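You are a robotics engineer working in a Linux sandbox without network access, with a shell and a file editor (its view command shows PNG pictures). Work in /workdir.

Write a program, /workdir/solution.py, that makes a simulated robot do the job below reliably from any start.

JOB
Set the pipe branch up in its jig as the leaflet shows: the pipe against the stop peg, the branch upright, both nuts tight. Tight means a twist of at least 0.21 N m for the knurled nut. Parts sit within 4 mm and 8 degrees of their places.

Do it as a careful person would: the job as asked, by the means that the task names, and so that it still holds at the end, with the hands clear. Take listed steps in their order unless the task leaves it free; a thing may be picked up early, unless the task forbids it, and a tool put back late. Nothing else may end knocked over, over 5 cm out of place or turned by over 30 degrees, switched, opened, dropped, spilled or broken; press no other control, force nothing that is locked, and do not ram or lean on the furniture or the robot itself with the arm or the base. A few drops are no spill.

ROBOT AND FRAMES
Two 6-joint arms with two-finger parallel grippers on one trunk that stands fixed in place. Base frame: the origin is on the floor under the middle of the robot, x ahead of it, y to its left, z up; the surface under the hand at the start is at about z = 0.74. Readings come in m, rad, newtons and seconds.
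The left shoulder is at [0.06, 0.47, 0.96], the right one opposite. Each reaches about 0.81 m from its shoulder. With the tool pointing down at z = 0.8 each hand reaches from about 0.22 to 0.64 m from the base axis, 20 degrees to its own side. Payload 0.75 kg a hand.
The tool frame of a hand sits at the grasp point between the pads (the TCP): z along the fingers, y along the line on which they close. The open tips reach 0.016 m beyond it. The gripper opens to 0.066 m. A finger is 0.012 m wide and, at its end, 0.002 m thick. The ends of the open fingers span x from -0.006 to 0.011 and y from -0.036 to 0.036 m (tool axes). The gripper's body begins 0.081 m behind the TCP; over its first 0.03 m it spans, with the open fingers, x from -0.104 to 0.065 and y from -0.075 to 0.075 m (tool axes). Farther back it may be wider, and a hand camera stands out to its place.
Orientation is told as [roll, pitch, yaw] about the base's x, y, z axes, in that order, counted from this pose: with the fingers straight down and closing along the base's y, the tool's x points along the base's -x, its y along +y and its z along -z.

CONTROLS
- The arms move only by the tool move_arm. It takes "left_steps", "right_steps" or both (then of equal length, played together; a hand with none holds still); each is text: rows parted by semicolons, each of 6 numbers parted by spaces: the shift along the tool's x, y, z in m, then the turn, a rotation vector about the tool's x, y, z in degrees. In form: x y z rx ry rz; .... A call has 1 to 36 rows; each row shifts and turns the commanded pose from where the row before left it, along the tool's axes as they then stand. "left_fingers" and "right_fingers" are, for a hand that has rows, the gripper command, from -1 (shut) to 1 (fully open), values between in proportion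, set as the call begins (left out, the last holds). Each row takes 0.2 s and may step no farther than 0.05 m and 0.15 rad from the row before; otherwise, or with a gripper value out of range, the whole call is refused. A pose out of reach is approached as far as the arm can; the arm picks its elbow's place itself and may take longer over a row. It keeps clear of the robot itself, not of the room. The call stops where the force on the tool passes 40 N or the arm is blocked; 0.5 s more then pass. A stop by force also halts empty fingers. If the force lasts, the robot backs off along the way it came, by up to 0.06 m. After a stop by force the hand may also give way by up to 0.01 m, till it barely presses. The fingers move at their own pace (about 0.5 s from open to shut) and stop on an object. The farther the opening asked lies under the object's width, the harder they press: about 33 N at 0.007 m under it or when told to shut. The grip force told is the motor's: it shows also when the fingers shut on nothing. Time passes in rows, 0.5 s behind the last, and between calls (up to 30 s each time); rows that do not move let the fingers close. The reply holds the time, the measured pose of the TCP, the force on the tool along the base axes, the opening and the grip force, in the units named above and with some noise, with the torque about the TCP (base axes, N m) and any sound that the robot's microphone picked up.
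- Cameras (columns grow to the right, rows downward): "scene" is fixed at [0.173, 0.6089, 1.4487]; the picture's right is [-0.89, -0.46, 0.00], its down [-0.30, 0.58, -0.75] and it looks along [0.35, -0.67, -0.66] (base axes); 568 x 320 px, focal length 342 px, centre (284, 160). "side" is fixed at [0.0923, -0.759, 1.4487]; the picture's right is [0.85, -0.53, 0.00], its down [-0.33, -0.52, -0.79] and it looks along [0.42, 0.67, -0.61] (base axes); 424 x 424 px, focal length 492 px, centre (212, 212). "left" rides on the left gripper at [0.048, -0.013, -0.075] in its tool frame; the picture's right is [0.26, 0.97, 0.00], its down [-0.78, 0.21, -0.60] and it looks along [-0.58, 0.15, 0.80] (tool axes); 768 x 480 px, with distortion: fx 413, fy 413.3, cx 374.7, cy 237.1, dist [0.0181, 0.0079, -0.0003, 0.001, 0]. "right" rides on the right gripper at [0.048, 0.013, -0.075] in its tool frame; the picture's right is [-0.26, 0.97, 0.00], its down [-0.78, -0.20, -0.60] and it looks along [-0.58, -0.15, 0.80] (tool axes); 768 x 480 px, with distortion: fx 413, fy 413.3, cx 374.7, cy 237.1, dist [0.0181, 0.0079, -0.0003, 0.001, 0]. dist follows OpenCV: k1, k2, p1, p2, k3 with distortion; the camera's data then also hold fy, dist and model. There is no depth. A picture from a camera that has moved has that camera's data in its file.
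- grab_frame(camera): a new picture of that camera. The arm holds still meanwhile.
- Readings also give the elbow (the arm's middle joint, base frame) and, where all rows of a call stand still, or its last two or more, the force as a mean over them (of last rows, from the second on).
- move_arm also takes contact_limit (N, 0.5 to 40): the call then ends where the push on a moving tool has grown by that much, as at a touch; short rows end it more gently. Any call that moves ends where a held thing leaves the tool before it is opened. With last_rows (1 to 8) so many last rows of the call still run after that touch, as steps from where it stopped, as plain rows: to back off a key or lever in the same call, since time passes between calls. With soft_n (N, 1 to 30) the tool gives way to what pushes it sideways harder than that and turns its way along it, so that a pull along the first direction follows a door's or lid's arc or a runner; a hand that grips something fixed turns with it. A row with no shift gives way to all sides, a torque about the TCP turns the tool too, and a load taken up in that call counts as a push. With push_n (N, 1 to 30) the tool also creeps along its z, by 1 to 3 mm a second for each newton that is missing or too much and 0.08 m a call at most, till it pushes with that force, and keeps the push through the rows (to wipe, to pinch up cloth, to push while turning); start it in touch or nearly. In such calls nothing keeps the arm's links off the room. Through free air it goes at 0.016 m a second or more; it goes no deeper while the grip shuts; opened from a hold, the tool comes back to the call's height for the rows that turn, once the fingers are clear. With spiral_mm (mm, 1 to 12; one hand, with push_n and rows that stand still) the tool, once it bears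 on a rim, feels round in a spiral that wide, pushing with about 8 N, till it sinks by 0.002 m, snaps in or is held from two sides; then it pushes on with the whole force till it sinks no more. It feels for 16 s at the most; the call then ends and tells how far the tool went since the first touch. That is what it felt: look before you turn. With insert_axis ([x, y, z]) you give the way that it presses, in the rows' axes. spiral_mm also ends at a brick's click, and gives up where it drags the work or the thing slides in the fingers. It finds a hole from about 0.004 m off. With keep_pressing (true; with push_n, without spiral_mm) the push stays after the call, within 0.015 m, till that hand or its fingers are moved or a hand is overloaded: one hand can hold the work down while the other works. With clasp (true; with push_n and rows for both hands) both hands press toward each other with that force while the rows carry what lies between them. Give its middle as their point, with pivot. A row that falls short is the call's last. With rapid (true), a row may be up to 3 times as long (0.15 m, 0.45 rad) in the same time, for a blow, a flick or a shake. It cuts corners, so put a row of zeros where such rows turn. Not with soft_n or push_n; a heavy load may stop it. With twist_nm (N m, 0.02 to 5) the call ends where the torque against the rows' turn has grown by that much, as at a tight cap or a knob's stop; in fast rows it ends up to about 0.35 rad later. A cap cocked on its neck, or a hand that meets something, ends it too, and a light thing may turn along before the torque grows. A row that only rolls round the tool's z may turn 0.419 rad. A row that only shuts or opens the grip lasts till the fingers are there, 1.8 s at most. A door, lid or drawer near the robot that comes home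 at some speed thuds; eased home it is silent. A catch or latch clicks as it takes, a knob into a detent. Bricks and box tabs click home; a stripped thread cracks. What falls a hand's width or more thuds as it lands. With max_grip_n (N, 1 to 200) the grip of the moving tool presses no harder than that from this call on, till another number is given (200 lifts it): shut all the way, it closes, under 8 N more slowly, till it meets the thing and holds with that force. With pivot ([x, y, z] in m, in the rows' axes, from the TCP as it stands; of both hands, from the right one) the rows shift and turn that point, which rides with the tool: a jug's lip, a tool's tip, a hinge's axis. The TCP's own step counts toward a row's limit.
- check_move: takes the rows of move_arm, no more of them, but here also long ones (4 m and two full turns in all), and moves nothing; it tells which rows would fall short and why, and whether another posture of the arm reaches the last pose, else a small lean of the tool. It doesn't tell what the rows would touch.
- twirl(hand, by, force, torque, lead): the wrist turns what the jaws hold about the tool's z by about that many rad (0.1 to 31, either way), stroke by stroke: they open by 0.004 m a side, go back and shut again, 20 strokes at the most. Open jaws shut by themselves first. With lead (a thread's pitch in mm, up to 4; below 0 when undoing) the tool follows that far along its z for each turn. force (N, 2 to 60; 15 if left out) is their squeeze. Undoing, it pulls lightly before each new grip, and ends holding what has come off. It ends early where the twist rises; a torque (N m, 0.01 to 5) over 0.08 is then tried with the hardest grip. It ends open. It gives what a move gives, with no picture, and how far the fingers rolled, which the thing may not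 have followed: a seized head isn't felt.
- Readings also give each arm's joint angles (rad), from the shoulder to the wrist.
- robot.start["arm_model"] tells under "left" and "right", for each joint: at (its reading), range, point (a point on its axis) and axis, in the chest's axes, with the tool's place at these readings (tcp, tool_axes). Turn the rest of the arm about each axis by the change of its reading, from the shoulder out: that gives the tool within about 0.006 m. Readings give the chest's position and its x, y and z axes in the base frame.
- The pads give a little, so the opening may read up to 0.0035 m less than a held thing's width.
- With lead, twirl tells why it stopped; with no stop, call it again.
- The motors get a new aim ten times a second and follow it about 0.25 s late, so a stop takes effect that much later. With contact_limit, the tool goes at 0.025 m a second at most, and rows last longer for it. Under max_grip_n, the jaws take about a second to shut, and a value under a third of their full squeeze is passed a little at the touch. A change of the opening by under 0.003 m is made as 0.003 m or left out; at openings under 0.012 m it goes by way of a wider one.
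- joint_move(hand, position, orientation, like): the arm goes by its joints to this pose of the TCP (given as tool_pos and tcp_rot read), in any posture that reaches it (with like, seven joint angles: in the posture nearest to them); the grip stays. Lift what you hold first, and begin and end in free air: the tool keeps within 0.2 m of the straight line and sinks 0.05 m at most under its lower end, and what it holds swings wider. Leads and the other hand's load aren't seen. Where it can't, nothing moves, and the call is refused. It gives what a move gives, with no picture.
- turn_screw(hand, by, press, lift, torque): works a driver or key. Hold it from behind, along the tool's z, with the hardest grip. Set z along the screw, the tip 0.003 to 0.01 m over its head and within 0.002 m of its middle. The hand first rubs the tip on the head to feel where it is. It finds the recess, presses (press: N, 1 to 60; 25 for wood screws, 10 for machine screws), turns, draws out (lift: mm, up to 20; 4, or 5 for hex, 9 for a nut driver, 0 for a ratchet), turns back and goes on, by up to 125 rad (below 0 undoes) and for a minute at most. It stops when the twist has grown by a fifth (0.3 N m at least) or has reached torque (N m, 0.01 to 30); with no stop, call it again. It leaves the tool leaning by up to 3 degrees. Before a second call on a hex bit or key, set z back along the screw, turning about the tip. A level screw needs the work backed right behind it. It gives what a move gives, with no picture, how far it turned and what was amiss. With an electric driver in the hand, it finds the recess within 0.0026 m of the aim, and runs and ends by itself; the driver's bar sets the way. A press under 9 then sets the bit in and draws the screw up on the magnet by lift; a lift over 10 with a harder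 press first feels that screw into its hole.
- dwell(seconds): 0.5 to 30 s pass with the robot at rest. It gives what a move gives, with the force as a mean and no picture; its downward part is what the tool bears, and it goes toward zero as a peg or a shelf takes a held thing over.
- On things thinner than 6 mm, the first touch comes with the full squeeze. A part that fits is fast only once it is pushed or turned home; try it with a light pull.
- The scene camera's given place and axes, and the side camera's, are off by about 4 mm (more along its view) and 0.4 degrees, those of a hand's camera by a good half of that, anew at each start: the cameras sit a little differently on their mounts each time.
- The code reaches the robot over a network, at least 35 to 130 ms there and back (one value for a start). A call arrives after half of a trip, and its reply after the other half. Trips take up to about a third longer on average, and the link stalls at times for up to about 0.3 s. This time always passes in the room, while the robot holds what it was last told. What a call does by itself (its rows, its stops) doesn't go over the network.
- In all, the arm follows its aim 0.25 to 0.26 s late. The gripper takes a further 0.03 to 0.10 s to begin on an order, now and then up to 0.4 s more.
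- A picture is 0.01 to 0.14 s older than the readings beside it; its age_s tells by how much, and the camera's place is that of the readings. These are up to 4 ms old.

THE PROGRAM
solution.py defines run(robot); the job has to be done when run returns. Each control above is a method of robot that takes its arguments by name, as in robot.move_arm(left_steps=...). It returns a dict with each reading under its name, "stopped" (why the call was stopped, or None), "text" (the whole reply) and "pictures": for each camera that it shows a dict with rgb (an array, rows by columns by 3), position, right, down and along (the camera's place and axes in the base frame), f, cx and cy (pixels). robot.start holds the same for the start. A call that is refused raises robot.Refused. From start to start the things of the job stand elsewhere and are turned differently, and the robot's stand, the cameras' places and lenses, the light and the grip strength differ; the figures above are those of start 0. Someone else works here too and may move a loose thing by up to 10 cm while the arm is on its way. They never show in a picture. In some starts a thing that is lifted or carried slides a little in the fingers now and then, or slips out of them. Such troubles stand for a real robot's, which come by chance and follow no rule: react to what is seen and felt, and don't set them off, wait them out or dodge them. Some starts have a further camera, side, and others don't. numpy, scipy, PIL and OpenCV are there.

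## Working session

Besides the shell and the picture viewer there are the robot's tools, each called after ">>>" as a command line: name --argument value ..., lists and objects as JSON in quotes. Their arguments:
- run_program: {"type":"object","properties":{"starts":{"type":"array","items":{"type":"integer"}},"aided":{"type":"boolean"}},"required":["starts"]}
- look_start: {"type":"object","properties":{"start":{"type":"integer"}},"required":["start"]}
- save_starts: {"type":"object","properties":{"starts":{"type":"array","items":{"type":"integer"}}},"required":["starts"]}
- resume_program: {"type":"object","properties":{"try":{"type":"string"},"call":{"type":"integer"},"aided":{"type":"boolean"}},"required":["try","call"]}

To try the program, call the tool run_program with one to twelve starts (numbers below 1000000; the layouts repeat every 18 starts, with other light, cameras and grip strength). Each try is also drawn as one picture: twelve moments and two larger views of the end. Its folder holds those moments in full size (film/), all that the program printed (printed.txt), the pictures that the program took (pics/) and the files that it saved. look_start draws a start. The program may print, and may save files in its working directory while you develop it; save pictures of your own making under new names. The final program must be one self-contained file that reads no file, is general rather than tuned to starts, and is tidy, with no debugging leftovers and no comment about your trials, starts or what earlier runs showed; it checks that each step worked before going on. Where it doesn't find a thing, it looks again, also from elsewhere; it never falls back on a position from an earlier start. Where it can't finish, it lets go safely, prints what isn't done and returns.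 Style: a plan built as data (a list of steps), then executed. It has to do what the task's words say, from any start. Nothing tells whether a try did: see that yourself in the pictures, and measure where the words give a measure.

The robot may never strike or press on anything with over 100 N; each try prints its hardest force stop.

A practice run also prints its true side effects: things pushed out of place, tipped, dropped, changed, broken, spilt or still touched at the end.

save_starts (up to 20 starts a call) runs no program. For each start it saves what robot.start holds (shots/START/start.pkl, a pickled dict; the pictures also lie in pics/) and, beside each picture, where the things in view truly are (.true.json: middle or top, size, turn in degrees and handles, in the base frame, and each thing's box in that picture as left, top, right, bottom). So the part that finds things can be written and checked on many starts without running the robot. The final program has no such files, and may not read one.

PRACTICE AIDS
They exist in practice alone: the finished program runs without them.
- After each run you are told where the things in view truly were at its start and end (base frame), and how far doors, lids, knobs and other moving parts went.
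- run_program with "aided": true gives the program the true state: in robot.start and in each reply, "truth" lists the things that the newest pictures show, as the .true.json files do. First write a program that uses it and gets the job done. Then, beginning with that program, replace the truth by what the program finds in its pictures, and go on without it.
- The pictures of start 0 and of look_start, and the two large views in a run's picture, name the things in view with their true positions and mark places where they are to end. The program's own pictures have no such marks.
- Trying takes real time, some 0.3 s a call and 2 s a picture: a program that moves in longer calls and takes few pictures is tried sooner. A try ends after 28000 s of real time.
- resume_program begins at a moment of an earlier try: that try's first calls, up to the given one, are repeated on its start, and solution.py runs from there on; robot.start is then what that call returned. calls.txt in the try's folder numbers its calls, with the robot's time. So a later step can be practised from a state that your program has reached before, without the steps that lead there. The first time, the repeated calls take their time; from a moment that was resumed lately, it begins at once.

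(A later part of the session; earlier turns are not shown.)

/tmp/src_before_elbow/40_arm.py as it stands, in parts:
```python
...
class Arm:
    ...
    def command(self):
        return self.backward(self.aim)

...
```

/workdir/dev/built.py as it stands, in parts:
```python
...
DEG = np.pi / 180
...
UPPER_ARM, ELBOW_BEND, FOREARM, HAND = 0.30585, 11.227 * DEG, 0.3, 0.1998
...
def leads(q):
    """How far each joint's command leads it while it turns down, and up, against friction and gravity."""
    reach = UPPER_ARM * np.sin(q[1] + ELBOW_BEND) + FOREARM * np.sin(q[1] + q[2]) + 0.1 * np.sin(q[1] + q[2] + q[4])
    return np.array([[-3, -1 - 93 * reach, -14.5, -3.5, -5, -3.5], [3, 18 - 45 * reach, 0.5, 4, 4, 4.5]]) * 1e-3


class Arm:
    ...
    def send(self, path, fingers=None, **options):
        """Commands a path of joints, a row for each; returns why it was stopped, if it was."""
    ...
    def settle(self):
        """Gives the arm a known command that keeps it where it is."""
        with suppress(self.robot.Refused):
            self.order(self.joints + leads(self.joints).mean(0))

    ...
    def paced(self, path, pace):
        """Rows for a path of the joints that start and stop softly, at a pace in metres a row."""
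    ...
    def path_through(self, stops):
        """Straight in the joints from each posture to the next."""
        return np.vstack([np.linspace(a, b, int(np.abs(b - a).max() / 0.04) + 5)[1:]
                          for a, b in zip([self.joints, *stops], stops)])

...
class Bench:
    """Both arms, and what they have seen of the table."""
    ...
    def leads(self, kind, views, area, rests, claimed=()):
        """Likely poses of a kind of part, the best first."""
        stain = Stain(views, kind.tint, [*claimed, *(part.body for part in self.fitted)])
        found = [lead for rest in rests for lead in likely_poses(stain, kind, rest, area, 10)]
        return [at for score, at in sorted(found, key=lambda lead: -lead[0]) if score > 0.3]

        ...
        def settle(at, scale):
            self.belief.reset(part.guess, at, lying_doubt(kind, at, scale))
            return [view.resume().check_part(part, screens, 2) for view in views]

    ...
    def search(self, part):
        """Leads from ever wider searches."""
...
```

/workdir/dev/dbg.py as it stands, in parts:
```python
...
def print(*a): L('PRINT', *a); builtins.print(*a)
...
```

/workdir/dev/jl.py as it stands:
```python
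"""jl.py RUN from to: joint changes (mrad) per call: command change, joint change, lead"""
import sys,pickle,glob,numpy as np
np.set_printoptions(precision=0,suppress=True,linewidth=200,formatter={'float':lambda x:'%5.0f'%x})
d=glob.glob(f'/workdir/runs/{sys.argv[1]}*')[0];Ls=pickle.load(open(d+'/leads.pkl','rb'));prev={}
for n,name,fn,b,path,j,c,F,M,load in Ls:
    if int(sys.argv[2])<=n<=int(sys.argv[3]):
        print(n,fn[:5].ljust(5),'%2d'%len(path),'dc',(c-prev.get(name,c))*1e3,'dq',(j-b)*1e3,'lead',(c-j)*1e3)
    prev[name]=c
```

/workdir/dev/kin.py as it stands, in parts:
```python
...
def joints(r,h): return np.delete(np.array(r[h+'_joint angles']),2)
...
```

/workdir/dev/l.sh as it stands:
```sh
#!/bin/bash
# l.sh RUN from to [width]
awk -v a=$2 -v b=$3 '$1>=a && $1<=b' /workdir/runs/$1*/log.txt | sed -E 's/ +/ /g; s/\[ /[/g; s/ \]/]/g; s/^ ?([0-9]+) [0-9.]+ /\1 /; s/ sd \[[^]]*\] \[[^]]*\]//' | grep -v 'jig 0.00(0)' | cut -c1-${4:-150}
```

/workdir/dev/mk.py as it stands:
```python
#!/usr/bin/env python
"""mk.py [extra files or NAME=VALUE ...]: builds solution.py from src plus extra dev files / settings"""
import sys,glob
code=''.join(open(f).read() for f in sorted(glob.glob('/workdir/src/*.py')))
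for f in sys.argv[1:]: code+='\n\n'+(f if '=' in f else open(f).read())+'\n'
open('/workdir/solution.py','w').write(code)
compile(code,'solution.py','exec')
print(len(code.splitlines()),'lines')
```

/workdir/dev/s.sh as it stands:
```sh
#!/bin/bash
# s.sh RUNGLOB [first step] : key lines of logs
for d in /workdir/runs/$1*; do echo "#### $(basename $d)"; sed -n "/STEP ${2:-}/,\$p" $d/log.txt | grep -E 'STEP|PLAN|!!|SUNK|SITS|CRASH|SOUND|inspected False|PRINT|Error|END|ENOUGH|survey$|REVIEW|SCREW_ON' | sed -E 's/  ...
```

```bash
cd /workdir; dev/s.sh 029_start22; dev/s.sh 029_start32 | head -90
```

```text
#### 029_start22
33 STEP 0 right vee block
38 PLAN right final c1.1 w52 [62.2 -365.5 23.7] tilt15 roll0 > [0. -98. 40.] tilt15 roll0
66 SUNK [0.4 0.2 -0. ] Fz 10.4
71 SITS True [-0.1 -97.9 15.7] h-0.0 l0.4 T[0. -98. 33.] yaw -90.0 tilt 0
71 STEP 1 left vee block
75 PLAN right relay c7.2 w52 [200.9 -371.7 23.5] tilt30 roll-0 > [-160. -40. 24.] tilt30 roll0
89 !! go: the right arm was stopped: stopped in row 5 (right hand): the arm was blocked
105 SUNK [0.2 -0. -0.7] Fz 6.8
113 PLAN right relay c9.2 w52 [200.7 -372.6 22.9] tilt30 roll-0 > [-160. -40. 24.] tilt30 roll0
126 !! go: the right arm was stopped: stopped in row 5 (right hand): the arm was blocked
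142 SUNK [1. 0.3 0.5] Fz 6.1
150 PLAN right relay c11.2 w52 [200. -372.3 23.4] tilt30 roll-0 > [-160. -40. 24.] tilt30 roll0
162 !! go: the right arm was stopped: stopped in row 5 (right hand): the arm was blocked
175 SUNK [0.3 -1.1 -0. ] Fz 8.6
183 PLAN right relay c13.1 w52 [199.9 -373. 22.9] tilt30 roll-0 > [-160. -40. 24.] tilt30 roll0
195 !! go: the right arm was stopped: stopped in row 5 (right hand): the arm was blocked
207 SUNK [0.9 0.1 0.4] Fz 6.0
214 PLAN right relay c15.1 w52 [200.4 -373.2 23.4] tilt30 roll-0 > [-160. -40. 24.] tilt30 roll0
229 !! go: the right arm was stopped: stopped in row 5 (right hand): the arm was blocked
244 SUNK [0.7 0.5 -0.4] Fz 6.9
251 PLAN right relay c17.1 w52 [200.1 -373.9 23.2] tilt30 roll-0 > [-160. -40. 24.] tilt30 roll0
263 !! go: the right arm was stopped: stopped in row 5 (right hand): the arm was blocked
279 SUNK [1.2 -0.3 0.2] Fz 7.5
286 PLAN right relay c19.2 w52 [201.2 -374.3 23.2] tilt30 roll-0 > [-160. -40. 24.] tilt30 roll0
311 SUNK [0.5 1. -0.3] Fz 7.7
319 PLAN left final c0.3 w52 [-159.5 -39.2 24. ] tilt0 roll-0 > [0. 98. 40.] tilt0 roll0
345 SUNK [0.7 -1. 0.6] Fz 5.9
350 SITS True [-0.4 98.3 16.1] h-0.1 l0.5 T[0. 98. 33.] yaw -90.0 tilt 0
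350 STEP 2 stop peg
354 PLAN left final c4.2 w16 [63. 207.8 51.2] tilt45 roll0 > [0. -128.6 54. ] tilt45 roll0
380 SUNK [0.3 -1.1 -0.1] Fz 5.9
385 SITS True [0.5 -129. 1.4] h-60.4 l1.0 T[0. -129. 33.] yaw 54.0 tilt 0
385 STEP 3 pipe
390 PLAN right final c3.1 w42 [-121.6 -236.5 21.5] tilt31 roll10 > [0. -0.5 57.9] tilt31 roll10
415 SUNK [0.5 0.5 -0. ] Fz 5.6
432 !! slide: the right arm was stopped: stopped in row 1 (right hand): the force on the tool passed its limit at 40 N (the readin
453 SUNK [0.7 -0.1 0.1] Fz 6.2
461 PLAN right final c3.4 w42 [-124.9 -236.5 22.1] tilt32 roll11 > [0. -0.5 57.9] tilt31 roll10
482 SUNK [0.4 2. 1.4] Fz 8.2
501 SITS True [-0.2 -0.8 58.4] h89.9 l0.3 T[0. -1. 58.] yaw -90.0 tilt 0
501 STEP 4 saddle
506 PLAN left final c0.5 w34 [0. 226. 17.9] tilt15 roll-0 > [-0.2 -0.4 89.3] tilt15 roll0
529 SUNK [-0.4 -1.7 1. ] Fz 6.3
534 SITS True [0.2 -1.3 70.3] h90.0 l0.7 T[0. -1. 86.] yaw -86.0 tilt 1
534 STEP 5 right strap
539 PLAN none
553 PLAN right final c3.9 w22 [132.1 -218.7 11.7] tilt37 roll-1 > [11.7 -60. 89.8] tilt38 roll0
598 SUNK [0.8 0.6 0.5] Fz 7.3
604 SITS True [34.2 -59.5 79.7] h0.0 l1.0 T[34. -59. 84.] yaw -90.0 tilt 0
604 STEP 6 left strap
608 PLAN none
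622 PLAN none
634 PLAN right relay c10.5 w22 [198.5 -455.7 10.8] tilt30 roll-0 > [-160. -82. 11.] tilt30 roll0
663 SUNK [0.6 0. -0.2] Fz 7.0
671 PLAN left final c1.0 w22 [-159.1 -51. 9.4] tilt15 roll0 > [25.6 60. 86.8] tilt15 roll0
702 SUNK [0.9 -0.6 0.8] Fz 11.7
707 SITS True [34.1 59.7 79.2] h0.1 l0.2 T[34. 60. 84.] yaw -90.0 tilt 0
707 STEP 7 right nut
711 PLAN left final3 c4.7 w30 [57.1 273.5 12.8] tilt37 roll-0 > [36.1 -60. 101.6] tilt38 roll0
739 SUNK [-1.2 0.1 0.5] Fz 9.8
884 SITS True [36.1 -59.8 89.1] h-0.0 l0.1 T[36. -60. 97.] yaw 106.0 tilt 0
884 STEP 8 left nut
888 PLAN left final5 c1.0 w30 [-172.5 246.8 12.7] tilt15 roll-0 > [36.1 60. 101.6] tilt15 roll0
916 SUNK [-1.4 -1.1 -0.1] Fz 5.9
1003 SITS True [36.1 60. 88.9] h0.0 l0.1 T[36. 60. 97.] yaw -10.0 tilt 0
1003 STEP 9 branch pipe
1007 PLAN left final c2.9 w21 [126.5 89.8 49.8] tilt37 roll0 > [-0.1 -0.6 137.3] tilt38 roll0
1037 SUNK [0.9 -0.4 0.8] Fz 9.7
1042 SITS True [-0.1 0.1 88.1] h74.9 l0.5 T[0. -0. 117.] yaw 116.0 tilt 0
1042 STEP 10 flange
1046 PLAN left final c0.9 w58 [-151.8 64.3 13.3] tilt23 roll-0 > [-0.2 0.2 148.3] tilt22 roll0
1084 SUNK [2.2 -1.6 1.1] Fz 6.2
1093 SITS True [0.3 -0.7 135.6] h-2.8 l0.6 T[1. -1. 144.] yaw -93.0 tilt 0
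1097 REVIEW [] 0.7/0.1 0.3/0.7 1.4/1.0 0.5/0.5 0.5/1.1 0.8/0.8 0.8/1.2 0.5/1.2 0.3/0.9 1.5/0.7 0.9/2.9
1099 PRINT The pipe branch is set up in its jig.
1099 END
1099 2063.5  real 1863 s, cpu 135 s
#### 029_start32
33 STEP 0 right vee block
38 PLAN right final c0.5 w52 [107. -175.2 23. ] tilt0 roll-0 > [0. -98. 40.] tilt0 roll0
66 SUNK [0.1 -0.7 -0.7] Fz 7.3
72 SITS True [-0.2 -98.3 15.8] h-180.0 l0.3 T[0. -98. 33.] yaw 90.0 tilt 0
72 STEP 1 left vee block
76 PLAN right final c2.7 w24 [-113.8 -132.8 14.7] tilt23 roll0 > [-17. 98. 31.] tilt22 roll0
143 !! stir: the right arm was stopped: stopped in row 5 (right hand): the force on the tool passed its limit at 40 N (the reading
147 !! go: the right arm was stopped: stopped in row 4 (right hand): the force on the tool passed its limit at 40 N (the readings 
157 SUNK [1.3 0.4 0.7] Fz 5.6
165 PLAN right final c4.7 w24 [-112.6 -132. 14.5] tilt23 roll0 > [-17. 98. 31.] tilt22 roll0
174 !! glide: the right arm was stopped: stopped in row 8 (right hand): the held thing left the tool
182 inspected False [-139.4 -157.5 37.7] h-122.1 l0.5 T[-126. -146. 17.] yaw 138.0 tilt 0
192 PLAN right relay c5.9 w24 [-136.8 -158.2 14.6] tilt7 roll0 > [-174.7 111.5 15. ] tilt8 roll0
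204 !! glide: the right arm was stopped: stopped in row 8 (right hand): the held thing left the tool
212 inspected False [-134.2 -160.1 38.5] h-134.4 l0.7 T[-124. -145. 17.] yaw 136.0 tilt 0
222 PLAN right relay c5.9 w52 [-123.3 -145.1 23.6] tilt7 roll-0 > [-160. 120. 24.] tilt8 roll0
246 SUNK [0. 0.6 -0.2] Fz 9.2
254 PLAN left final c0.5 w52 [-160.6 120.3 23. ] tilt15 roll-0 > [-0. 98. 40.] tilt15 roll0
298 SUNK [1.8 0.4 1. ] Fz 8.6
304 SITS True [-0.4 98. 16. ] h0.3 l0.4 T[0. 98. 33.] yaw -90.0 tilt 0
304 STEP 2 stop peg
308 PLAN left relay c5.5 w16 [101.5 217.6 41.6] tilt15 roll-0 > [-160. 100. 42.] tilt15 roll0
329 SUNK [0.3 0.7 -0.3] Fz 5.9
336 PLAN right final c0.2 w16 [-161.2 101. 41.4] tilt0 roll0 > [0. -128.6 44. ] tilt0 roll0
346 !! glide: the right arm was stopped: stopped in row 9 (right hand): the held thing left the tool
354 inspected False [-162.5 99.4 39.2] h-29.9 l0.5 T[-163. 99. 31.] yaw -42.0 tilt 0
364 inspected False [-162.4 101.7 61.7] h-59.1 l179.9 T[-163. 99. 31.] yaw -42.0 tilt 0
368 PLAN right final c0.2 w16 [-162.4 99.5 41.4] tilt0 roll0 > [0. -128.6 44. ] tilt0 roll0
392 SUNK [0.3 -0.5 -0.3] Fz 7.3
398 SITS True [-0.2 -128.9 2.6] h0.0 l0.3 T[0. -129. 33.] yaw -42.0 tilt 0
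398 STEP 3 pipe
402 PLAN right final c0.3 w42 [46.6 -326.6 27.8] tilt10 roll1 > [0. -0.5 57.9] tilt8 roll0
423 SUNK [0.4 1.3 -0.8] Fz 6.3
437 SITS True [-0.1 -2.3 58.5] h90.1 l1.4 T[0. -2. 58.] yaw 90.0 tilt 1
437 STEP 4 saddle
442 PLAN left final c1.3 w34 [161.4 350.7 18.3] tilt30 roll0 > [0.4 -1.7 89.3] tilt30 roll0
472 SUNK [0.2 -0.1 -1. ] Fz 7.8
482 SITS False [-0.7 -1.7 70. ] h99.4 l1.0 T[0. -2. 86.] yaw -87.0 tilt 0
486 PLAN right final c0.1 w34 [-0.6 -2.5 88.3] tilt7 roll0 > [0.2 -1.1 89.3] tilt8 roll0
512 SUNK [-0.4 0.5 -0.3] Fz 7.4
517 SITS True [-0.2 -1.3 70.7] h-89.9 l0.5 T[-1. -2. 87.] yaw -84.0 tilt 1
517 STEP 5 right strap
521 PLAN right final c1.3 w22 [23.4 -252.9 9.5] tilt8 roll-0 > [55.6 -60. 88.3] tilt8 roll0
532 !! glide: the right arm was stopped: stopped in row 8 (right hand): the held thing left the tool
540 inspected False [3.4 -251.2 35.6] h-58.4 l4.7 T[11. -236. 5.] yaw -147.0 tilt 0
550 inspected False [153.4 -301. 10.7] h-30.4 l88.4 T[148. -312. 5.] yaw -120.0 tilt 0
554 inspected False [153.2 -301. 11.5] h-30.1 l88.6 T[148. -312. 5.] yaw -120.0 tilt 0
558 inspected False [148.4 -309.7 10.8] h-30.3 l91.6 T[148. -312. 5.] yaw -120.0 tilt 0
562 inspected False [90.3 102.2 26.9] h-106.8 l90.0 T[154. 138. 30.] yaw -18.0 tilt 0
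566 inspected False [80.1 104.2 26.9] h-103.4 l90.0 T[154. 138. 30.] yaw -18.0 tilt 0
566 survey
600 inspected False [5.2 -239.1 11. ] h122.7 l89.8 T[11. -236. 5.] yaw -147.0 tilt 0
604 inspected False [153.5 -301.6 10.3] h-30.7 l88.5 T[148. -312. 5.] yaw -120.0 tilt 0
608 PLAN none
611 !! swivel: the strap is no longer where it was
613 !! go: the left arm was stopped: out of reach
615 !! go: the left arm was stopped: out of reach
615 inspected False [-210.4 470.5 11.2] h-92.8 l90.4 T[-6. 500. 55.] yaw -90.0 tilt 0
625 PLAN none
637 PLAN none
648 PLAN none
659 PLAN none
670 PLAN none
681 PLAN none
692 PLAN none
703 PLAN none
714 PLAN none
725 PLAN none
737 PLAN none
748 PLAN none
756 PRINT Stopped: the strap is no longer where it was.
760 REVIEW ['right strap', 'left strap', 'right nut', 'left nut', 'branch pipe', 'flange'] 1.2/0.5 1.2/0.7 0.7/0.3 2.3/0.3 2.0/1.5
762 PRINT Not done: right strap, left strap, right nut, left nut, branch pipe, flange.
762 END
 762 1203.6  real 1054 s, cpu 154 s
```

```bash
cd /workdir; dev/l.sh 029_start22 76 92 200 | grep -v '\] jig'; echo; dev/l.sh 029_start22 286 302 200| grep -v '\] jig'; python dev/jl.py 029_start22 84 90
```

```text
76 go right [167.2 -380.9 84.2] tilt30 roll-0 -> [169.2 -379.7 87.1] tilt30 roll-0 lag [4.8 1.4 33.] F [7.4 2.5 -2.] w 65.7 q [9.9 46.9 64.9 6.6 37.6 -7.7]
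77 [77] vee block 0.77(343) step [0.9 0.2 0.2] [0. -0.2 0.2] -> [200.7 -371.4 -0.4] h105.7 l0.1
78 glide to [186.2 -375.4 49.6] tilt30 roll-0 -> [188.3 -374.5 49.4] tilt30 roll-0 lag [3.9 0.7 11.4] F [-7.6 -2.4 1.8] w 65.7
79 [79] vee block 0.75(456) step [0.5 0.8 -0.5] [0.2 -0.1 0.1] -> [200.2 -371.2 -0.5] h105.8 l0.1
80 hover 6 over [200.2 -371.2 23.5] tilt30 roll-0 -> [201.3 -370.9 31.5] tilt30 roll-0 lag [5.4 1.1 9.9] F [-9.1 -0.9 0.4] w 65.7 miss -0 5 -2 1 -6 0
81 inch (-0 9 0 1 -6 0)>(0 12 -7 0 -2 0) [201.3 -370.9 26.3] tilt30 roll-0 lag [4.8 0.9 9.6] F [-5.7 -0.7 2.6] w 65.7
82 inch (0 3 0 0 0 0)>(0 7 -5 2 2 0) [201. -370.7 23.2] tilt30 roll0 lag [4.6 0.3 10.4] F [-8.9 -1.9 1.9] w 65.7
83 inch (-1 0 0 0 5 -1)>(0 0 0 2 0 -3) [200.9 -370.4 23.3] tilt30 roll0 lag [3.8 -0.4 9.9] F [-0.9 0.2 0.6] w 65.7
84 inch (-1 0 0 0 5 -1)>(-3 0 5 9 -2 -9) [200.1 -371.5 21.6] tilt30 roll0 lag [4.1 0.1 11.5] F [2.4 0.5 -0.2] w 65.7
84 crept 0.5 -2.1
85 fingers 0 grip 20.9 -> [199.9 -370.9 21.6] tilt30 roll0 lag [4.2 0.1 11.8] F [-4.5 -0.3 3.1] w 51.7
86 glide to [199.9 -370.9 61.6] tilt30 roll0 -> [193.4 -374.1 47.7] tilt28 roll0 lag [12.7 2.4 52.] F [-0.5 -0.3 -5.3] w 51.7
87 [87] vee block 0.70(511) step [-0.3 -0.7 0.6] [-0.1 0.4 0.] -> [193.8 -374.7 27.4] h105.1 l1.7
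87 load True [193.8 -374.7 27.4] h105.1 l1.7 | truth vee block [194. -375. 44.] err [0.3 0.4 0.4] yaw 15.0 tilt 2
87 SET_DOWN
87 BRING
88 STOPPED stopped in row 5 (right hand): the arm was blocked; the commanded pose is now the measured one
89 settle -> [169.7 -375.9 54.5] tilt22 roll0 lag [5.5 2.6 23.3] F [1.4 0.3 -4.1] w 51.7
89 !! go: the right arm was stopped: stopped in row 5 (right hand): the arm was blocked; the commanded pose is now the measured one
89 !! bring: the right arm was stopped: stopped in row 5 (right hand): the arm was blocked; the commanded pose is now the measured one
89 !! set_down: the right arm was stopped: stopped in row 5 (right hand): the arm was blocked; the commanded pose is now the measured one
89 FREE_HAND
90 fingers None grip 21.2 -> [169.8 -376.2 54.5] tilt22 roll0 lag [5.7 2.5 23.5] F [2.4 1.5 -2.9] w 51.7
91 glide to [169.8 -376.2 84.5] tilt22 roll0 -> [167.8 -375.9 77.9] tilt21 roll0 lag [10.1 2.8 49.4] F [2.7 0.6 -5.5] w 51.7
91 SET_DOWN
91 BRING
92 go right [200. -371.8 50.1] tilt30 roll0 -> [199. -371.3 48.2] tilt29 roll0 lag [6.9 -1.1 14.] F [-4.7 -0.4 -2.] w 51.7 q [10. 58.5 49.7 6.8 42.1 -7.1]

286 [284] vee block 0.63(251) step [0.1 0.6 -0.2] [0.1 -0.3 -0.1] -> [200.8 -374.3 -0.7] h101.2 l0.0
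286 [286] vee block 0.70(266) step [-0.2 -0.6 -0.3] [0.1 0.1 -0.1] -> [201.2 -374.3 -0.8] h101.1 l0.1
286 inspected True [201.2 -374.3 -0.8] h101.1 l0.1 | truth vee block [200. -375. 17.] err [1.2 0.7 -0.8] yaw 11.0 tilt 0
286 PLAN right relay c19.2 w52 [201.2 -374.3 23.2] tilt30 roll-0 > [-160. -40. 24.] tilt30 roll0 goal [-160. -40. 0.] h90.0 l0.0
286 PICK
287 go right [166.8 -381. 83.8] tilt30 roll-0 -> [166.3 -381.3 85.7] tilt30 roll-0 lag [7. 2.9 34.3] F [6.4 0.7 -2.] w 65.7 q [10.6 46.3 66.4 2.6 36.6 0.1]
288 [288] vee block 0.77(348) step [0.4 0.6 0.4] [-0. -0.1 -0.2] -> [200.8 -374.2 -0.6] h100.9 l0.0
289 glide to [186. -377.1 49.4] tilt30 roll0 -> [184.9 -376.8 51.5] tilt30 roll-0 lag [5.3 2.6 9.6] F [-7.6 -0.9 0.6] w 65.7
290 [290] vee block 0.76(454) step [0.4 0.3 0.] [0.2 -0. 0.3] -> [200.6 -374. -0.6] h101.2 l0.1
291 hover 6 over [200.6 -374. 23.4] tilt30 roll0 -> [201.5 -372.2 31.3] tilt30 roll-0 lag [5.6 0. 10.3] F [-9.1 -0.9 0.3] w 65.7 miss -2 6 -7 -1 1 2
292 inch (-2 9 0 -1 -5 2)>(-2 15 -13 4 2 1) [202.2 -372.9 26.] tilt30 roll0 lag [5. -0.9 11.] F [-7.5 -1.6 1.4] w 65.7
293 inch (-0 2 0 -4 6 1)>(0 2 0 -4 -2 0) [202.3 -373.4 24.9] tilt30 roll0 lag [3.4 -1. 8.8] F [2.4 0.4 1.3] w 65.7
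294 inch (-0 1 0 0 7 -1)>(0 0 0 2 7 -1) [200.9 -373.4 24.2] tilt30 roll0 lag [3.1 -0.9 8.5] F [-4.2 -0.2 1.3] w 65.7
294 crept 0.6 0.6
295 fingers 0 grip 21.0 -> [199.6 -374.6 22.9] tilt29 roll0 lag [4.3 -0.4 9.] F [-4.8 -0.7 3.2] w 51.7
296 glide to [199.6 -374.6 62.9] tilt29 roll0 -> [197.2 -376. 55.2] tilt28 roll0 lag [10.5 1.7 49.] F [8.9 1. -5.8] w 51.7
297 [297] vee block 0.70(527) step [-0.2 -1.6 0.9] [-0.3 0.1 0.1] -> [197.3 -376. 32.1] h100.8 l1.1
297 load True [197.3 -376. 32.1] h100.8 l1.1 | truth vee block [197. -376. 49.] err [0.6 0. 0.1] yaw 11.0 tilt 1
297 SET_DOWN
297 BRING
298 go right [-161. -39.8 52.9] tilt30 roll0 -> [-163.2 -41.1 48.1] tilt29 roll0 lag [1.8 3.6 8.1] F [0.7 1.3 -1.3] w 51.7 q [66.2 44.3 77.3 -31.7 50.9 87.4]
299 [299] vee block 0.69(528) step [0. 0. 0.] [-0.1 0. -0.1] -> [-161.8 -40.9 24.4] h89.8 l0.4
299 load True [-161.8 -40.9 24.4] h89.8 l0.4 | truth vee block [-162. -41. 41.] err [0.3 0.1 0.4] yaw 0.0 tilt 0
300 hover 12 over [-161. -39.8 22.9] tilt29 roll0 -> [-160.9 -37.1 30.2] tilt29 roll1 lag [3.4 7.9 11.9] F [-2.2 -5.2 -1.2] w 51.7 miss 1 -6 -2 -9 4 0
301 [301] vee block 0.67(527) step [-0. -0. -0.] [-0. 0. -0.] -> [-160.5 -36.8 6.8] h89.7 l1.1
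301 load True [-160.5 -36.8 6.8] h89.7 l1.1 | truth vee block [-160. -37. 23.] err [-0.5 -0.1 0.8] yaw 0.0 tilt 1
302 inch (-1 7 0 -7 -1 -3)>(-0 11 -6 -7 -2 -2) [-160.7 -36.8 26.6] tilt30 roll1 lag [3.6 6.3 11.8] F [-3. -4.3 -0.1] w 51.7
84 inch   1 dc [   -1     0     0     0     5    -1] dq [   -3     0     5     9    -2    -9] lead [   -0   -12    -9    -5     4     7]
85 set_f  4 dc [    0     0     0     0     0     0] dq [    2     0     0    -6     0    12] lead [   -2   -12    -9     1     4    -5]
86 glide  9 dc [   -0  -116     8   -10    70    17] dq [   -2   -59    16   -12    73    14] lead [   -1   -69   -16     3     1    -2]
89 swing 22 dc [   13    -3    33   -31   124    52] dq [   10   -35    16   -29   130    48] lead [    2   -33    -4     2    -0    -4]
90 set_f  4 dc [    0     0     0     0     0     0] dq [    0     0     0    -2     0     0] lead [    2   -33    -4     4    -0    -4]
```

```bash
cd /workdir; cat dev/jl.py dev/t11.py; sed -n 84,92p runs/029_start22/calls.txt | cut -c1-900
```

```text
"""jl.py RUN from to: joint changes (mrad) per call: command change, joint change, lead"""
import sys,pickle,glob,numpy as np
np.set_printoptions(precision=0,suppress=True,linewidth=200,formatter={'float':lambda x:'%5.0f'%x})
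d=glob.glob(f'/workdir/runs/{sys.argv[1]}*')[0];Ls=pickle.load(open(d+'/leads.pkl','rb'));prev={}
for n,name,fn,b,path,j,c,F,M,load in Ls:
    if int(sys.argv[2])<=n<=int(sys.argv[3]):
        print(n,fn[:5].ljust(5),'%2d'%len(path),'dc',(c-prev.get(name,c))*1e3,'dq',(j-b)*1e3,'lead',(c-j)*1e3)
    prev[name]=c
"""residual joint leads by load and direction"""
from lib import *
import collections
R=collections.defaultdict(list)
for f in sorted(glob.glob('/workdir/runs/02[89]*/leads.pkl')):
    for n,name,fn,before,path,after,cmd,force,mom,load in pickle.load(open(f,'rb')):
        if len(path)<4 or abs(force[2])>12 or force[2]>3: continue
        moved=after-before;lead=cmd-after;down,up=leads(after);q=after
        last=path[-1]-path[max(len(path)-5,0)]
        r=UPPER_ARM*np.sin(q[1]+ELBOW_BEND)+FOREARM*np.sin(q[1]+q[2])+HAND*np.sin(q[1]+q[2]+q[4])
        r2=FOREARM*np.sin(q[1]+q[2])+HAND*np.sin(q[1]+q[2]+q[4]);r3=HAND*np.sin(q[1]+q[2]+q[4])
        for j,rr in((1,r),(2,r2),(4,r3)):
            if abs(last[j])>.008 and abs(moved[j])>.02 and last[j]*moved[j]>0:
                R[j,last[j]>0,load].append((rr,lead[j]-(up if last[j]>0 else down)[j],int(f.split('start')[1].split('/')[0])))
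for k in sorted(R,key=str):
    v=np.array(R[k])
    if len(v)>3: print(k,len(v),'r %.2f'%v[:,0].mean(),'res %.1f +- %.1f'%(np.median(v[:,1])*1e3,v[:,1].std()*1e3),'per m %.0f'%(1e3*(v[:,0]@v[:,1])/(v[:,0]@v[:,0])))
v=np.array(sorted(R[1,False,'pipe']));print(np.c_[v[:,0],v[:,1]*1e3,v[:,2]].round(2).tolist())
v=np.array(R[1,False,None]);print([(int(s),round(np.median(v[v[:,2]==s,1])*1e3,1)) for s in np.unique(v[:,2])])
84 136.2 s move_arm
85 137.8 s move_arm
86 140.2 s move_arm
87 140.2 s grab_frame
88 141.9 s move_arm
89 142.7 s joint_move
90 144.1 s move_arm
91 146.7 s move_arm
92 148.0 s move_arm
```

```bash
cd /workdir; grep -h -E 'STOPPED' runs/02[5-9]*/log.txt | sed -E 's/^ *[0-9]+ +[0-9.]+ +//; s/row [0-9]+/row N/; s/\((left|right) hand\)//; s/[0-9.]+ N/X N/g' | cut -c1-120 | sort | uniq -c | sort -rn; cat > dev/t12.py <<'E'
"""rows of the calls that were blocked"""
from lib import *
import re
np.set_printoptions(precision=0,suppress=True,linewidth=200,formatter={'float':lambda x:'%5.0f'%x})
for d in sorted(glob.glob('/workdir/runs/%s*'%sys.argv[1])):
    if not os.path.exists(d+'/leads.pkl'): continue
    ev={int(l.split()[0]):int(re.search(r'row (\d+)',l).group(1)) for l in open(d+'/log.txt') if 'STOPPED' in l and 'blocked' in l}
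    Ls=pickle.load(open(d+'/leads.pkl','rb'));prev={}
    for n,name,fn,b,path,j,c,F,M,load in Ls:
        if n-1 in ev:
            print(os.path.basename(d),n-1,fn,load,'row',ev[n-1],'of',len(path),'q',b/DEG)
            print('   lead0',(prev[name]-b)*1e3)
            for p in path[:ev[n-1]+1]: print('        ',(p-b)*1e3)
            print('   moved',(j-b)*1e3)
        prev[name]=c
E
cd dev; head -20 lib.py; python t12.py 029 | head -120
```

```text
    150 STOPPED stopped in row N : the torque grew by the amount asked; the commanded pose is now the measured one
     12 STOPPED stopped in row N : the arm was blocked; the commanded pose is now the measured one
      9 STOPPED stopped in row N : the held thing left the tool; the commanded pose is now the measured one
      3 STOPPED stopped in row N : the force on the tool passed its limit at X N (the readings are from after the stop); the com
import glob,pickle,json,sys,time
def load(upto='99'):
    code=''.join(open(f).read() for f in sorted(glob.glob('/workdir/src/*.py')) if f.split('/')[-1][:2]<=upto)
    open('/workdir/dev/built.py','w').write(code)
load()
sys.path.insert(0,'/workdir/dev')
from built import *
from mont import mont,zoom
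np.set_printoptions(precision=2,suppress=True,linewidth=200)
def draw(pic,items,box=None,s=2,gamma=0.7):
    """items: list of (pixels,color)"""
    x0,y0,x1,y1=box or (0,0,*pic.size)
    x0=max(0,int(x0));y0=max(0,int(y0));x1=int(x1);y1=int(y1)
    c=cv2.resize(pic.rgb[y0:y1,x0:x1],None,fx=s,fy=s,interpolation=cv2.INTER_CUBIC)
    c=(255*(c/255.)**gamma).astype(np.uint8).copy()
    for px,col in items:
        for u,v in px:
            cv2.circle(c,(int(((u-x0+.5)*s-.5)*16),int(((v-y0+.5)*s-.5)*16)),int(16*(0.6 if s<3 else 1)),col,-1,cv2.LINE_AA,4)
    return c
def hmap(h,top=0.12):Traceback (most recent call last):
  File "/workdir/dev/t12.py", line 6, in <module>
    if not os.path.exists(d+'/leads.pkl'): continue
           ^^
NameError: name 'os' is not defined. Did you forget to import 'os'?
```

```bash
cd /workdir/dev; sed -i 's/^import glob,pickle/import os,glob,pickle/' lib.py; python t12.py 029 | awk 'NR<=20 || NR>54' | head -90
```

```text
029_start22 88 swing vee block row 5 of 22 q [   10    58    51     6    43    -7]
   lead0 [   -1   -65   -21     4     5    -7]
         [   -1   -97   -16     2    45     7]
         [   -1  -154   -19    -9   104    12]
         [   10  -200   -10   -17   152    31]
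         [   65  -212    21   -50   159   113]
         [  124  -225    46   -87   167   204]
         [  183  -238    71  -123   176   296]
   moved [   10   -35    16   -29   130    48]
029_start22 125 swing vee block row 5 of 22 q [   10    57    51     5    43    -5]
   lead0 [   -1   -59   -25     1     7    -1]
         [   -1   -94   -14     0    39     1]
         [   -2  -152   -14    -7    97     9]
         [   14  -194     0   -16   139    32]
         [   69  -206    29   -49   148   114]
         [  126  -218    52   -84   158   202]
         [  185  -231    77  -119   168   293]
   moved [    3   -24    16   -12   106    27]
029_start22 161 swing vee block row 5 of 22 q [   10    57    51     6    43    -5]
   lead0 [   -1   -66   -19    -2     0    -4]
029_start30 232 swing pipe row 5 of 31 q [   44    57    43    13    71   132]
   lead0 [    1   -85   -30     4     6     1]
         [    1   -91    18     4     8     2]
         [    1  -180   109     3    20     8]
         [    2  -283   200     3    34    11]
         [    2  -386   291     2    47    14]
         [    2  -490   383     1    61    17]
         [    2  -595   476    -7    75    20]
   moved [   18   -55   176     8    31     3]
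029_start30 267 swing pipe row 5 of 9 q [   43    54    46    14    71   131]
   lead0 [   -0   -62   -30     6     9     2]
         [   -0   -87    23     3    13     4]
         [   -0  -169    80     2    38    13]
         [   29  -209   159   -89   -77    54]
         [   60  -251   249  -189  -208   103]
         [   91  -294   342  -291  -341   153]
         [  117  -321   419  -375  -453   195]
   moved [   25   -59   171   -93   -97    89]
029_start30 302 swing pipe row 6 of 11 q [   48    60    38     4    72   -46]
   lead0 [    2   -97   -33    -1     8     4]
         [    2   -90    -6    -1     7     4]
         [    2  -123    64    -1     6     4]
         [    3  -220   159    -1    10     5]
         [   14  -280   233   -46   -39    31]
         [   41  -300   292  -153  -144    94]
         [   69  -322   353  -263  -253   159]
         [   97  -343   415  -376  -364   226]
   moved [   12  -124   219   -56   -39    36]
029_start30 333 swing pipe row 5 of 9 q [   46    55    45    11    67   134]
   lead0 [    1   -62   -33    -2     9     1]
         [    1   -78    17    -2     9     2]
         [    1  -158    79    -3    27     9]
         [   22  -200   140   -67   -44    42]
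         [   52  -228   207  -167  -154    92]
         [   82  -257   274  -269  -266   144]
         [  101  -257   318  -331  -339   177]
   moved [   15   -36   127   -48   -28    49]
029_start30 366 swing pipe row 5 of 10 q [   48    57    46     2    67   -46]
   lead0 [    3  -104   -15    -1     0     5]
         [    3   -90     1    -1     7     5]
         [    3  -124    41    -2    32     7]
         [    3  -202    87    -3    65    10]
         [   24  -238   159   -96   -36    68]
         [   51  -271   245  -213  -161   143]
         [   79  -305   335  -335  -290   220]
   moved [    2   -66   109   -41    22    39]
029_start30 401 swing pipe row 6 of 9 q [   51    58    45    -5    62   -42]
   lead0 [    3  -108   -16    -0     5    -4]
         [    3   -93    -1    -0     8    -4]
         [    3  -120    39     0    28    -4]
         [    3  -201    90     1    59    -5]
         [   19  -238   145   -78    -9    51]
         [   46  -257   211  -206  -123   132]
         [   70  -268   271  -320  -228   206]
         [   70  -218   277  -326  -242   214]
   moved [    2   -71   112   -51    21    12]
```

```bash
cd /workdir; cat > dev/e7.py <<'E'
def run(robot):
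    b = Bench(robot)
    for arm in b.arms:
        arm.settle()
    for arm in b.arms:
        out = []
        for q in ((62, 32, 15), (58, 35, 45), (50, 42, 70), (35, 55, 70), (20, 70, 70)):
            for rate in (0.03, 0.06):
                j = np.array([-0.2, q[0] * DEG, q[1] * DEG, 0, q[2] * DEG, 0])
                arm.send(arm.paced(arm.path_through([j + np.eye(6)[1] * 0.03]), 0.02))
                arm.send(arm.paced(arm.path_through([j]), 0.004))
                a, c = arm.joints.copy(), arm.command.copy()
                n = int(0.24 / rate)
                path = [c - np.eye(6)[1] * rate * (k + 1) for k in range(n)]
                s = arm.send(path)
                out.append('need %.0f lead0 %.0f rate %.0f moved %.0f %s' % (leads(a)[0, 1] * 1e3, (c - a)[1] * 1e3, rate * 5e3, (arm.joints - a)[1] * 1e3, (s or '')[:17]))
        print(arm.name, ' | '.join(out))
E
python dev/mk.py dev/e7.py
```

```text
2150 lines
```

>>> run_program --starts '[22,30,2]' --aided true

```text
start 22: the program ran to its end; ended at 187 s after 63 calls; force stops 0; side effects: none; picture: runs/030_start22/film.png
truly, at the start (base frame, m): vee block middle [0.721, -0.331, 0.757], turned 16.0 degrees; clamp strap middle [0.715, -0.441, 0.745], turned 7.0 degrees; vee block middle [0.583, -0.326, 0.757], turned -111.0 degrees; clamp strap middle [0.65, -0.155, 0.745], turned -6.0 degrees; drilled pipe middle [0.399, -0.197, 0.761], turned -94.0 degrees; stop peg middle [0.582, 0.249, 0.771], turned 114.0 degrees; branch saddle middle [0.52, 0.267, 0.755], turned -113.0 degrees; short branch pipe middle [0.647, 0.131, 0.77], turned 41.0 degrees; pipe flange middle [0.369, 0.103, 0.749], turned -81.0 degrees; knurled nut middle [0.578, 0.315, 0.748], turned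 175.0 degrees; knurled nut middle [0.348, 0.286, 0.748], turned -87.0 degrees; keeper bar middle [0.481, -0.95, 0.744], turned -90.0 degrees; new roller middle [0.551, -0.92, 0.747], turned -90.0 degrees; scrap tray middle [0.531, -0.5, 0.754], turned -90.0 degrees
truly, at the end (base frame, m): vee block middle [0.721, -0.331, 0.757], turned 16.0 degrees; clamp strap middle [0.715, -0.441, 0.745], turned 7.0 degrees; vee block middle [0.583, -0.326, 0.757], turned -111.0 degrees; clamp strap middle [0.65, -0.155, 0.745], turned -6.0 degrees; drilled pipe middle [0.399, -0.197, 0.761], turned -94.0 degrees; stop peg middle [0.582, 0.249, 0.771], turned 114.0 degrees; branch saddle middle [0.52, 0.267, 0.755], turned -113.0 degrees; short branch pipe middle [0.647, 0.131, 0.77], turned 41.0 degrees; pipe flange middle [0.369, 0.103, 0.749], turned -81.0 degrees; knurled nut middle [0.578, 0.315, 0.748], turned 175.0 degrees; knurled nut middle [0.348, 0.286, 0.748], turned -87.0 degrees; square tube leg middle [0.515, 0.54, 0.795], turned -90.0 degrees; square tube leg middle [0.605, 0.54, 0.795], turned -90.0 degrees; short apron middle [0.57, 0.614, 0.769], turned 0.0 degrees; cross rib middle [0.57, 0.648, 0.769], turned 0.0 degrees; short apron middle [0.57, 0.682, 0.769], turned 0.0 degrees
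right need -65 lead0 -60 rate 150 moved -243  | need -65 lead0 -55 rate 300 moved -222  | need -62 lead0 -54 rate 150 moved -237  | need -62 lead0 -61 rate 300 moved -228  | need -57 lead0 -53 rate 150 moved -230  | need -57 lead0 -51 rate 300 moved -235  | need -53 lead0 -53 rate 150 moved -246  | need -53 lead0 -49 rate 300 moved -247  | need -47 lead0 -45 rate 150 moved -239  | need -47 lead0 -45 rate 300 moved -244 
left need -65 lead0 -62 rate 150 moved -259  | need -65 lead0 -51 rate 300 moved -256  | need -62 lead0 -58 rate 150 moved -253  | need -62 lead0 -53 rate 300 moved -226  | need -57 lead0 -46 rate 150 moved -232  | need -57 lead0 -55 rate 300 moved -243  | need -53 lead0 -55 rate 150 moved -252  | need -53 lead0 -53 rate 300 moved -250  | need -47 lead0 -45 rate 150 moved -251  | need -47 lead0 -42 rate 300 moved -245

start 30: the program ran to its end; ended at 191 s after 64 calls; force stops 0; side effects: drive leaflet was pushed out of place; picture: runs/030_start30/film.png
truly, at the start (base frame, m): vee block middle [0.311, -0.097, 0.757], turned 140.0 degrees; clamp strap middle [0.281, -0.233, 0.745], turned 179.0 degrees; vee block middle [0.692, -0.461, 0.757], turned 95.0 degrees; clamp strap middle [0.574, -0.384, 0.745], turned -110.0 degrees; drilled pipe middle [0.529, -0.316, 0.763], turned 176.0 degrees; stop peg middle [0.479, 0.249, 0.771], turned 95.0 degrees; branch saddle middle [0.705, 0.272, 0.755], turned 18.0 degrees; short branch pipe middle [0.527, 0.203, 0.77], turned -25.0 degrees; pipe flange middle [0.468, 0.317, 0.749], turned 35.0 degrees; knurled nut middle [0.362, 0.162, 0.748], turned 105.0 degrees; knurled nut middle [0.382, 0.269, 0.748], turned 178.0 degrees; square tube leg middle [0.465, 0.49, 0.795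], turned -90.0 degrees; square tube leg middle [0.555, 0.49, 0.795], turned -90.0 degrees
truly, at the end (base frame, m): vee block middle [0.311, -0.097, 0.757], turned 140.0 degrees; clamp strap middle [0.281, -0.233, 0.745], turned 179.0 degrees; vee block middle [0.692, -0.461, 0.757], turned 95.0 degrees; clamp strap middle [0.574, -0.384, 0.745], turned -110.0 degrees; drilled pipe middle [0.529, -0.316, 0.763], turned 176.0 degrees; stop peg middle [0.479, 0.249, 0.771], turned 95.0 degrees; branch saddle middle [0.705, 0.272, 0.755], turned 18.0 degrees; short branch pipe middle [0.527, 0.203, 0.77], turned -25.0 degrees; pipe flange middle [0.468, 0.317, 0.749], turned 35.0 degrees; knurled nut middle [0.362, 0.162, 0.748], turned 105.0 degrees; knurled nut middle [0.382, 0.269, 0.748], turned 178.0 degrees; square tube leg middle [0.555, 0.49, 0.795], turned -90.0 degrees; square tube leg middle [0.465, 0.49, 0.795], turned -90.0 degrees; short apron middle [0.52, 0.564, 0.769], turned 0.0 degrees; cross rib middle [0.52, 0.598, 0.769], turned 0.0 degrees; short apron middle [0.52, 0.632, 0.769], turned 0.0 degrees
right need -65 lead0 -65 rate 150 moved -241  | need -65 lead0 -58 rate 300 moved -234  | need -62 lead0 -54 rate 150 moved -244  | need -62 lead0 -54 rate 300 moved -239  | need -57 lead0 -58 rate 150 moved -244  | need -57 lead0 -53 rate 300 moved -235  | need -53 lead0 -53 rate 150 moved -248  | need -53 lead0 -48 rate 300 moved -243  | need -47 lead0 -47 rate 150 moved -248  | need -47 lead0 -45 rate 300 moved -244 
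left need -65 lead0 -62 rate 150 moved -255  | need -65 lead0 -62 rate 300 moved -246  | need -62 lead0 -51 rate 150 moved -236  | need -62 lead0 -54 rate 300 moved -221  | need -57 lead0 -64 rate 150 moved -248  | need -57 lead0 -57 rate 300 moved -255  | need -53 lead0 -49 rate 150 moved -244  | need -53 lead0 -49 rate 300 moved -237  | need -47 lead0 -51 rate 150 moved -254  | need -47 lead0 -49 rate 300 moved -248

start 2: the program ran to its end; ended at 190 s after 64 calls; force stops 0; side effects: drive leaflet was pushed out of place; picture: runs/030_start2/film.png
truly, at the start (base frame, m): vee block middle [0.392, -0.4, 0.757], turned 162.0 degrees; clamp strap middle [0.427, -0.316, 0.745], turned -91.0 degrees; vee block middle [0.566, -0.351, 0.757], turned 152.0 degrees; clamp strap middle [0.576, -0.238, 0.745], turned 92.0 degrees; drilled pipe middle [0.486, -0.325, 0.774], turned -90.0 degrees; stop peg middle [0.608, 0.263, 0.771], turned -173.0 degrees; branch saddle middle [0.409, 0.002, 0.755], turned -28.0 degrees; short branch pipe middle [0.678, 0.207, 0.77], turned 10.0 degrees; pipe flange middle [0.331, 0.214, 0.749], turned 2.0 degrees; knurled nut middle [0.552, 0.238, 0.748], turned 58.0 degrees; knurled nut middle [0.58, 0.338, 0.748], turned 41.0 degrees
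truly, at the end (base frame, m): vee block middle [0.392, -0.4, 0.757], turned 162.0 degrees; clamp strap middle [0.427, -0.316, 0.745], turned -91.0 degrees; vee block middle [0.566, -0.351, 0.757], turned 152.0 degrees; clamp strap middle [0.576, -0.238, 0.745], turned 92.0 degrees; drilled pipe middle [0.486, -0.325, 0.774], turned -90.0 degrees; stop peg middle [0.608, 0.263, 0.771], turned -173.0 degrees; branch saddle middle [0.409, 0.002, 0.755], turned -28.0 degrees; short branch pipe middle [0.678, 0.207, 0.77], turned 10.0 degrees; pipe flange middle [0.331, 0.214, 0.749], turned 2.0 degrees; knurled nut middle [0.552, 0.238, 0.748], turned 58.0 degrees; knurled nut middle [0.58, 0.338, 0.748], turned 41.0 degrees; square tube leg middle [0.515, 0.49, 0.795], turned -90.0 degrees; square tube leg middle [0.605, 0.49, 0.795], turned -90.0 degrees; short apron middle [0.57, 0.564, 0.769], turned 0.0 degrees; cross rib middle [0.57, 0.598, 0.769], turned 0.0 degrees; short apron middle [0.57, 0.632, 0.769], turned 0.0 degrees
right need -65 lead0 -60 rate 150 moved -248  | need -65 lead0 -63 rate 300 moved -235  | need -62 lead0 -53 rate 150 moved -248  | need -62 lead0 -60 rate 300 moved -252  | need -57 lead0 -53 rate 150 moved -253  | need -57 lead0 -55 rate 300 moved -250  | need -53 lead0 -51 rate 150 moved -237  | need -53 lead0 -51 rate 300 moved -234  | need -47 lead0 -45 rate 150 moved -249  | need -47 lead0 -45 rate 300 moved -244 
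left need -65 lead0 -62 rate 150 moved -248  | need -65 lead0 -60 rate 300 moved -225  | need -62 lead0 -56 rate 150 moved -229  | need -62 lead0 -60 rate 300 moved -264  | need -57 lead0 -48 rate 150 moved -232  | need -57 lead0 -57 rate 300 moved -252  | need -53 lead0 -53 rate 150 moved -253  | need -53 lead0 -51 rate 300 moved -255  | need -47 lead0 -45 rate 150 moved -246  | need -47 lead0 -49 rate 300 moved -255
```

```bash
cd /workdir/dev; cat > t13.py <<'E'
"""loaded lifts: need and lead"""
from lib import *
rows=[]
for d in sorted(glob.glob('/workdir/runs/02[6-9]*')):
    if not os.path.exists(d+'/leads.pkl'): continue
    ev={int(l.split()[0]) for l in open(d+'/log.txt') if 'STOPPED' in l and 'blocked' in l}
    Ls=pickle.load(open(d+'/leads.pkl','rb'))
    for a,b in zip(Ls,Ls[1:]):
        n,name,fn,before,path,q,c,F,M,load=a
        if fn=='glide' and load in('pipe','vee block','flange') and (q-before)[1]<0:
            r=UPPER_ARM*np.sin(q[1]+ELBOW_BEND)+FOREARM*np.sin(q[1]+q[2])+HAND*np.sin(q[1]+q[2]+q[4])
            rows.append((load,leads(q)[0,1]*1e3,r,(c-q)[1]*1e3,(c-q)[2]*1e3,b[0]-1 in ev,os.path.basename(d)[-7:],n))
for k in ('pipe','vee block','flange'):
    print(k)
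    v=sorted([r for r in rows if r[0]==k],key=lambda r:r[1])
    for r in v[:22 if k=='pipe' else 14]: print('  need %.0f r %.2f lead %.0f elbow %.0f %s %s %d'%r[1:])
E
python t13.py
```

```text
pipe
  need -59 r 0.67 lead -96 elbow -15 False start22 434
  need -58 r 0.64 lead -99 elbow -15 False _start8 255
  need -57 r 0.62 lead -70 elbow -18 True start30 331
  need -56 r 0.61 lead -94 elbow -14 True start30 230
  need -56 r 0.61 lead -74 elbow -9 False start30 427
  need -56 r 0.60 lead -69 elbow -17 True start30 265
  need -55 r 0.59 lead -69 elbow -20 False start30 336
  need -55 r 0.59 lead -68 elbow -24 False start30 369
  need -55 r 0.59 lead -71 elbow -21 False start30 305
  need -54 r 0.58 lead -68 elbow -15 False start30 270
  need -53 r 0.56 lead -69 elbow -12 False start30 235
  need -53 r 0.55 lead -70 elbow -18 False start15 258
  need -51 r 0.52 lead -70 elbow -17 False start28 255
  need -49 r 0.54 lead -70 elbow -15 False start15 205
  need -49 r 0.54 lead -67 elbow -18 False start15 233
  need -48 r 0.48 lead -68 elbow -4 False start30 198
  need -48 r 0.48 lead -66 elbow -11 False start19 244
  need -47 r 0.46 lead -58 elbow -17 False _start8 202
  need -47 r 0.46 lead -62 elbow -17 False _start8 180
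  need -46 r 0.43 lead -63 elbow -0 False start22 405
  need -46 r 0.45 lead -58 elbow -15 False start27 217
  need -46 r 0.43 lead -60 elbow -10 False _start4 227
vee block
  need -59 r 0.67 lead -69 elbow -7 False _start4 90
  need -59 r 0.67 lead -68 elbow -7 False start22 296
  need -59 r 0.67 lead -64 elbow -20 True start22 123
  need -59 r 0.67 lead -72 elbow -10 True start22 226
  need -59 r 0.67 lead -66 elbow -10 True start22 260
  need -59 r 0.67 lead -71 elbow -10 True start22 192
  need -58 r 0.67 lead -68 elbow -13 True start22 159
  need -58 r 0.67 lead -69 elbow -16 True start22 86
  need -58 r 0.64 lead -68 elbow -11 False _start8 49
  need -57 r 0.65 lead -65 elbow -16 False start22 128
  need -57 r 0.62 lead -93 elbow -10 False start32 145
  need -57 r 0.64 lead -66 elbow -11 False start22 231
  need -57 r 0.63 lead -70 elbow -4 False start21 49
  need -57 r 0.64 lead -70 elbow -10 False _start8 49
flange
  need -60 r 0.69 lead -65 elbow -5 False _start7 884
  need -59 r 0.68 lead -63 elbow -1 False start19 747
  need -56 r 0.63 lead -61 elbow -22 False start23 905
  need -56 r 0.63 lead -61 elbow -19 False start23 936
  need -56 r 0.64 lead -57 elbow -19 False start21 780
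  need -55 r 0.63 lead -60 elbow -6 False start21 764
  need -51 r 0.55 lead -61 elbow -7 False start33 803
  need -44 r 0.50 lead -51 elbow -3 False _start0 779
  need -44 r 0.45 lead -55 elbow 2 False start33 746
  need -42 r 0.47 lead -47 elbow -8 False start22 1056
  need -42 r 0.44 lead -51 elbow -0 False start28 905
  need -40 r 0.41 lead -48 elbow -5 False start30 1101
  need -38 r 0.40 lead -48 elbow -11 False start23 876
  need -36 r 0.34 lead -46 elbow -1 False start27 720
```

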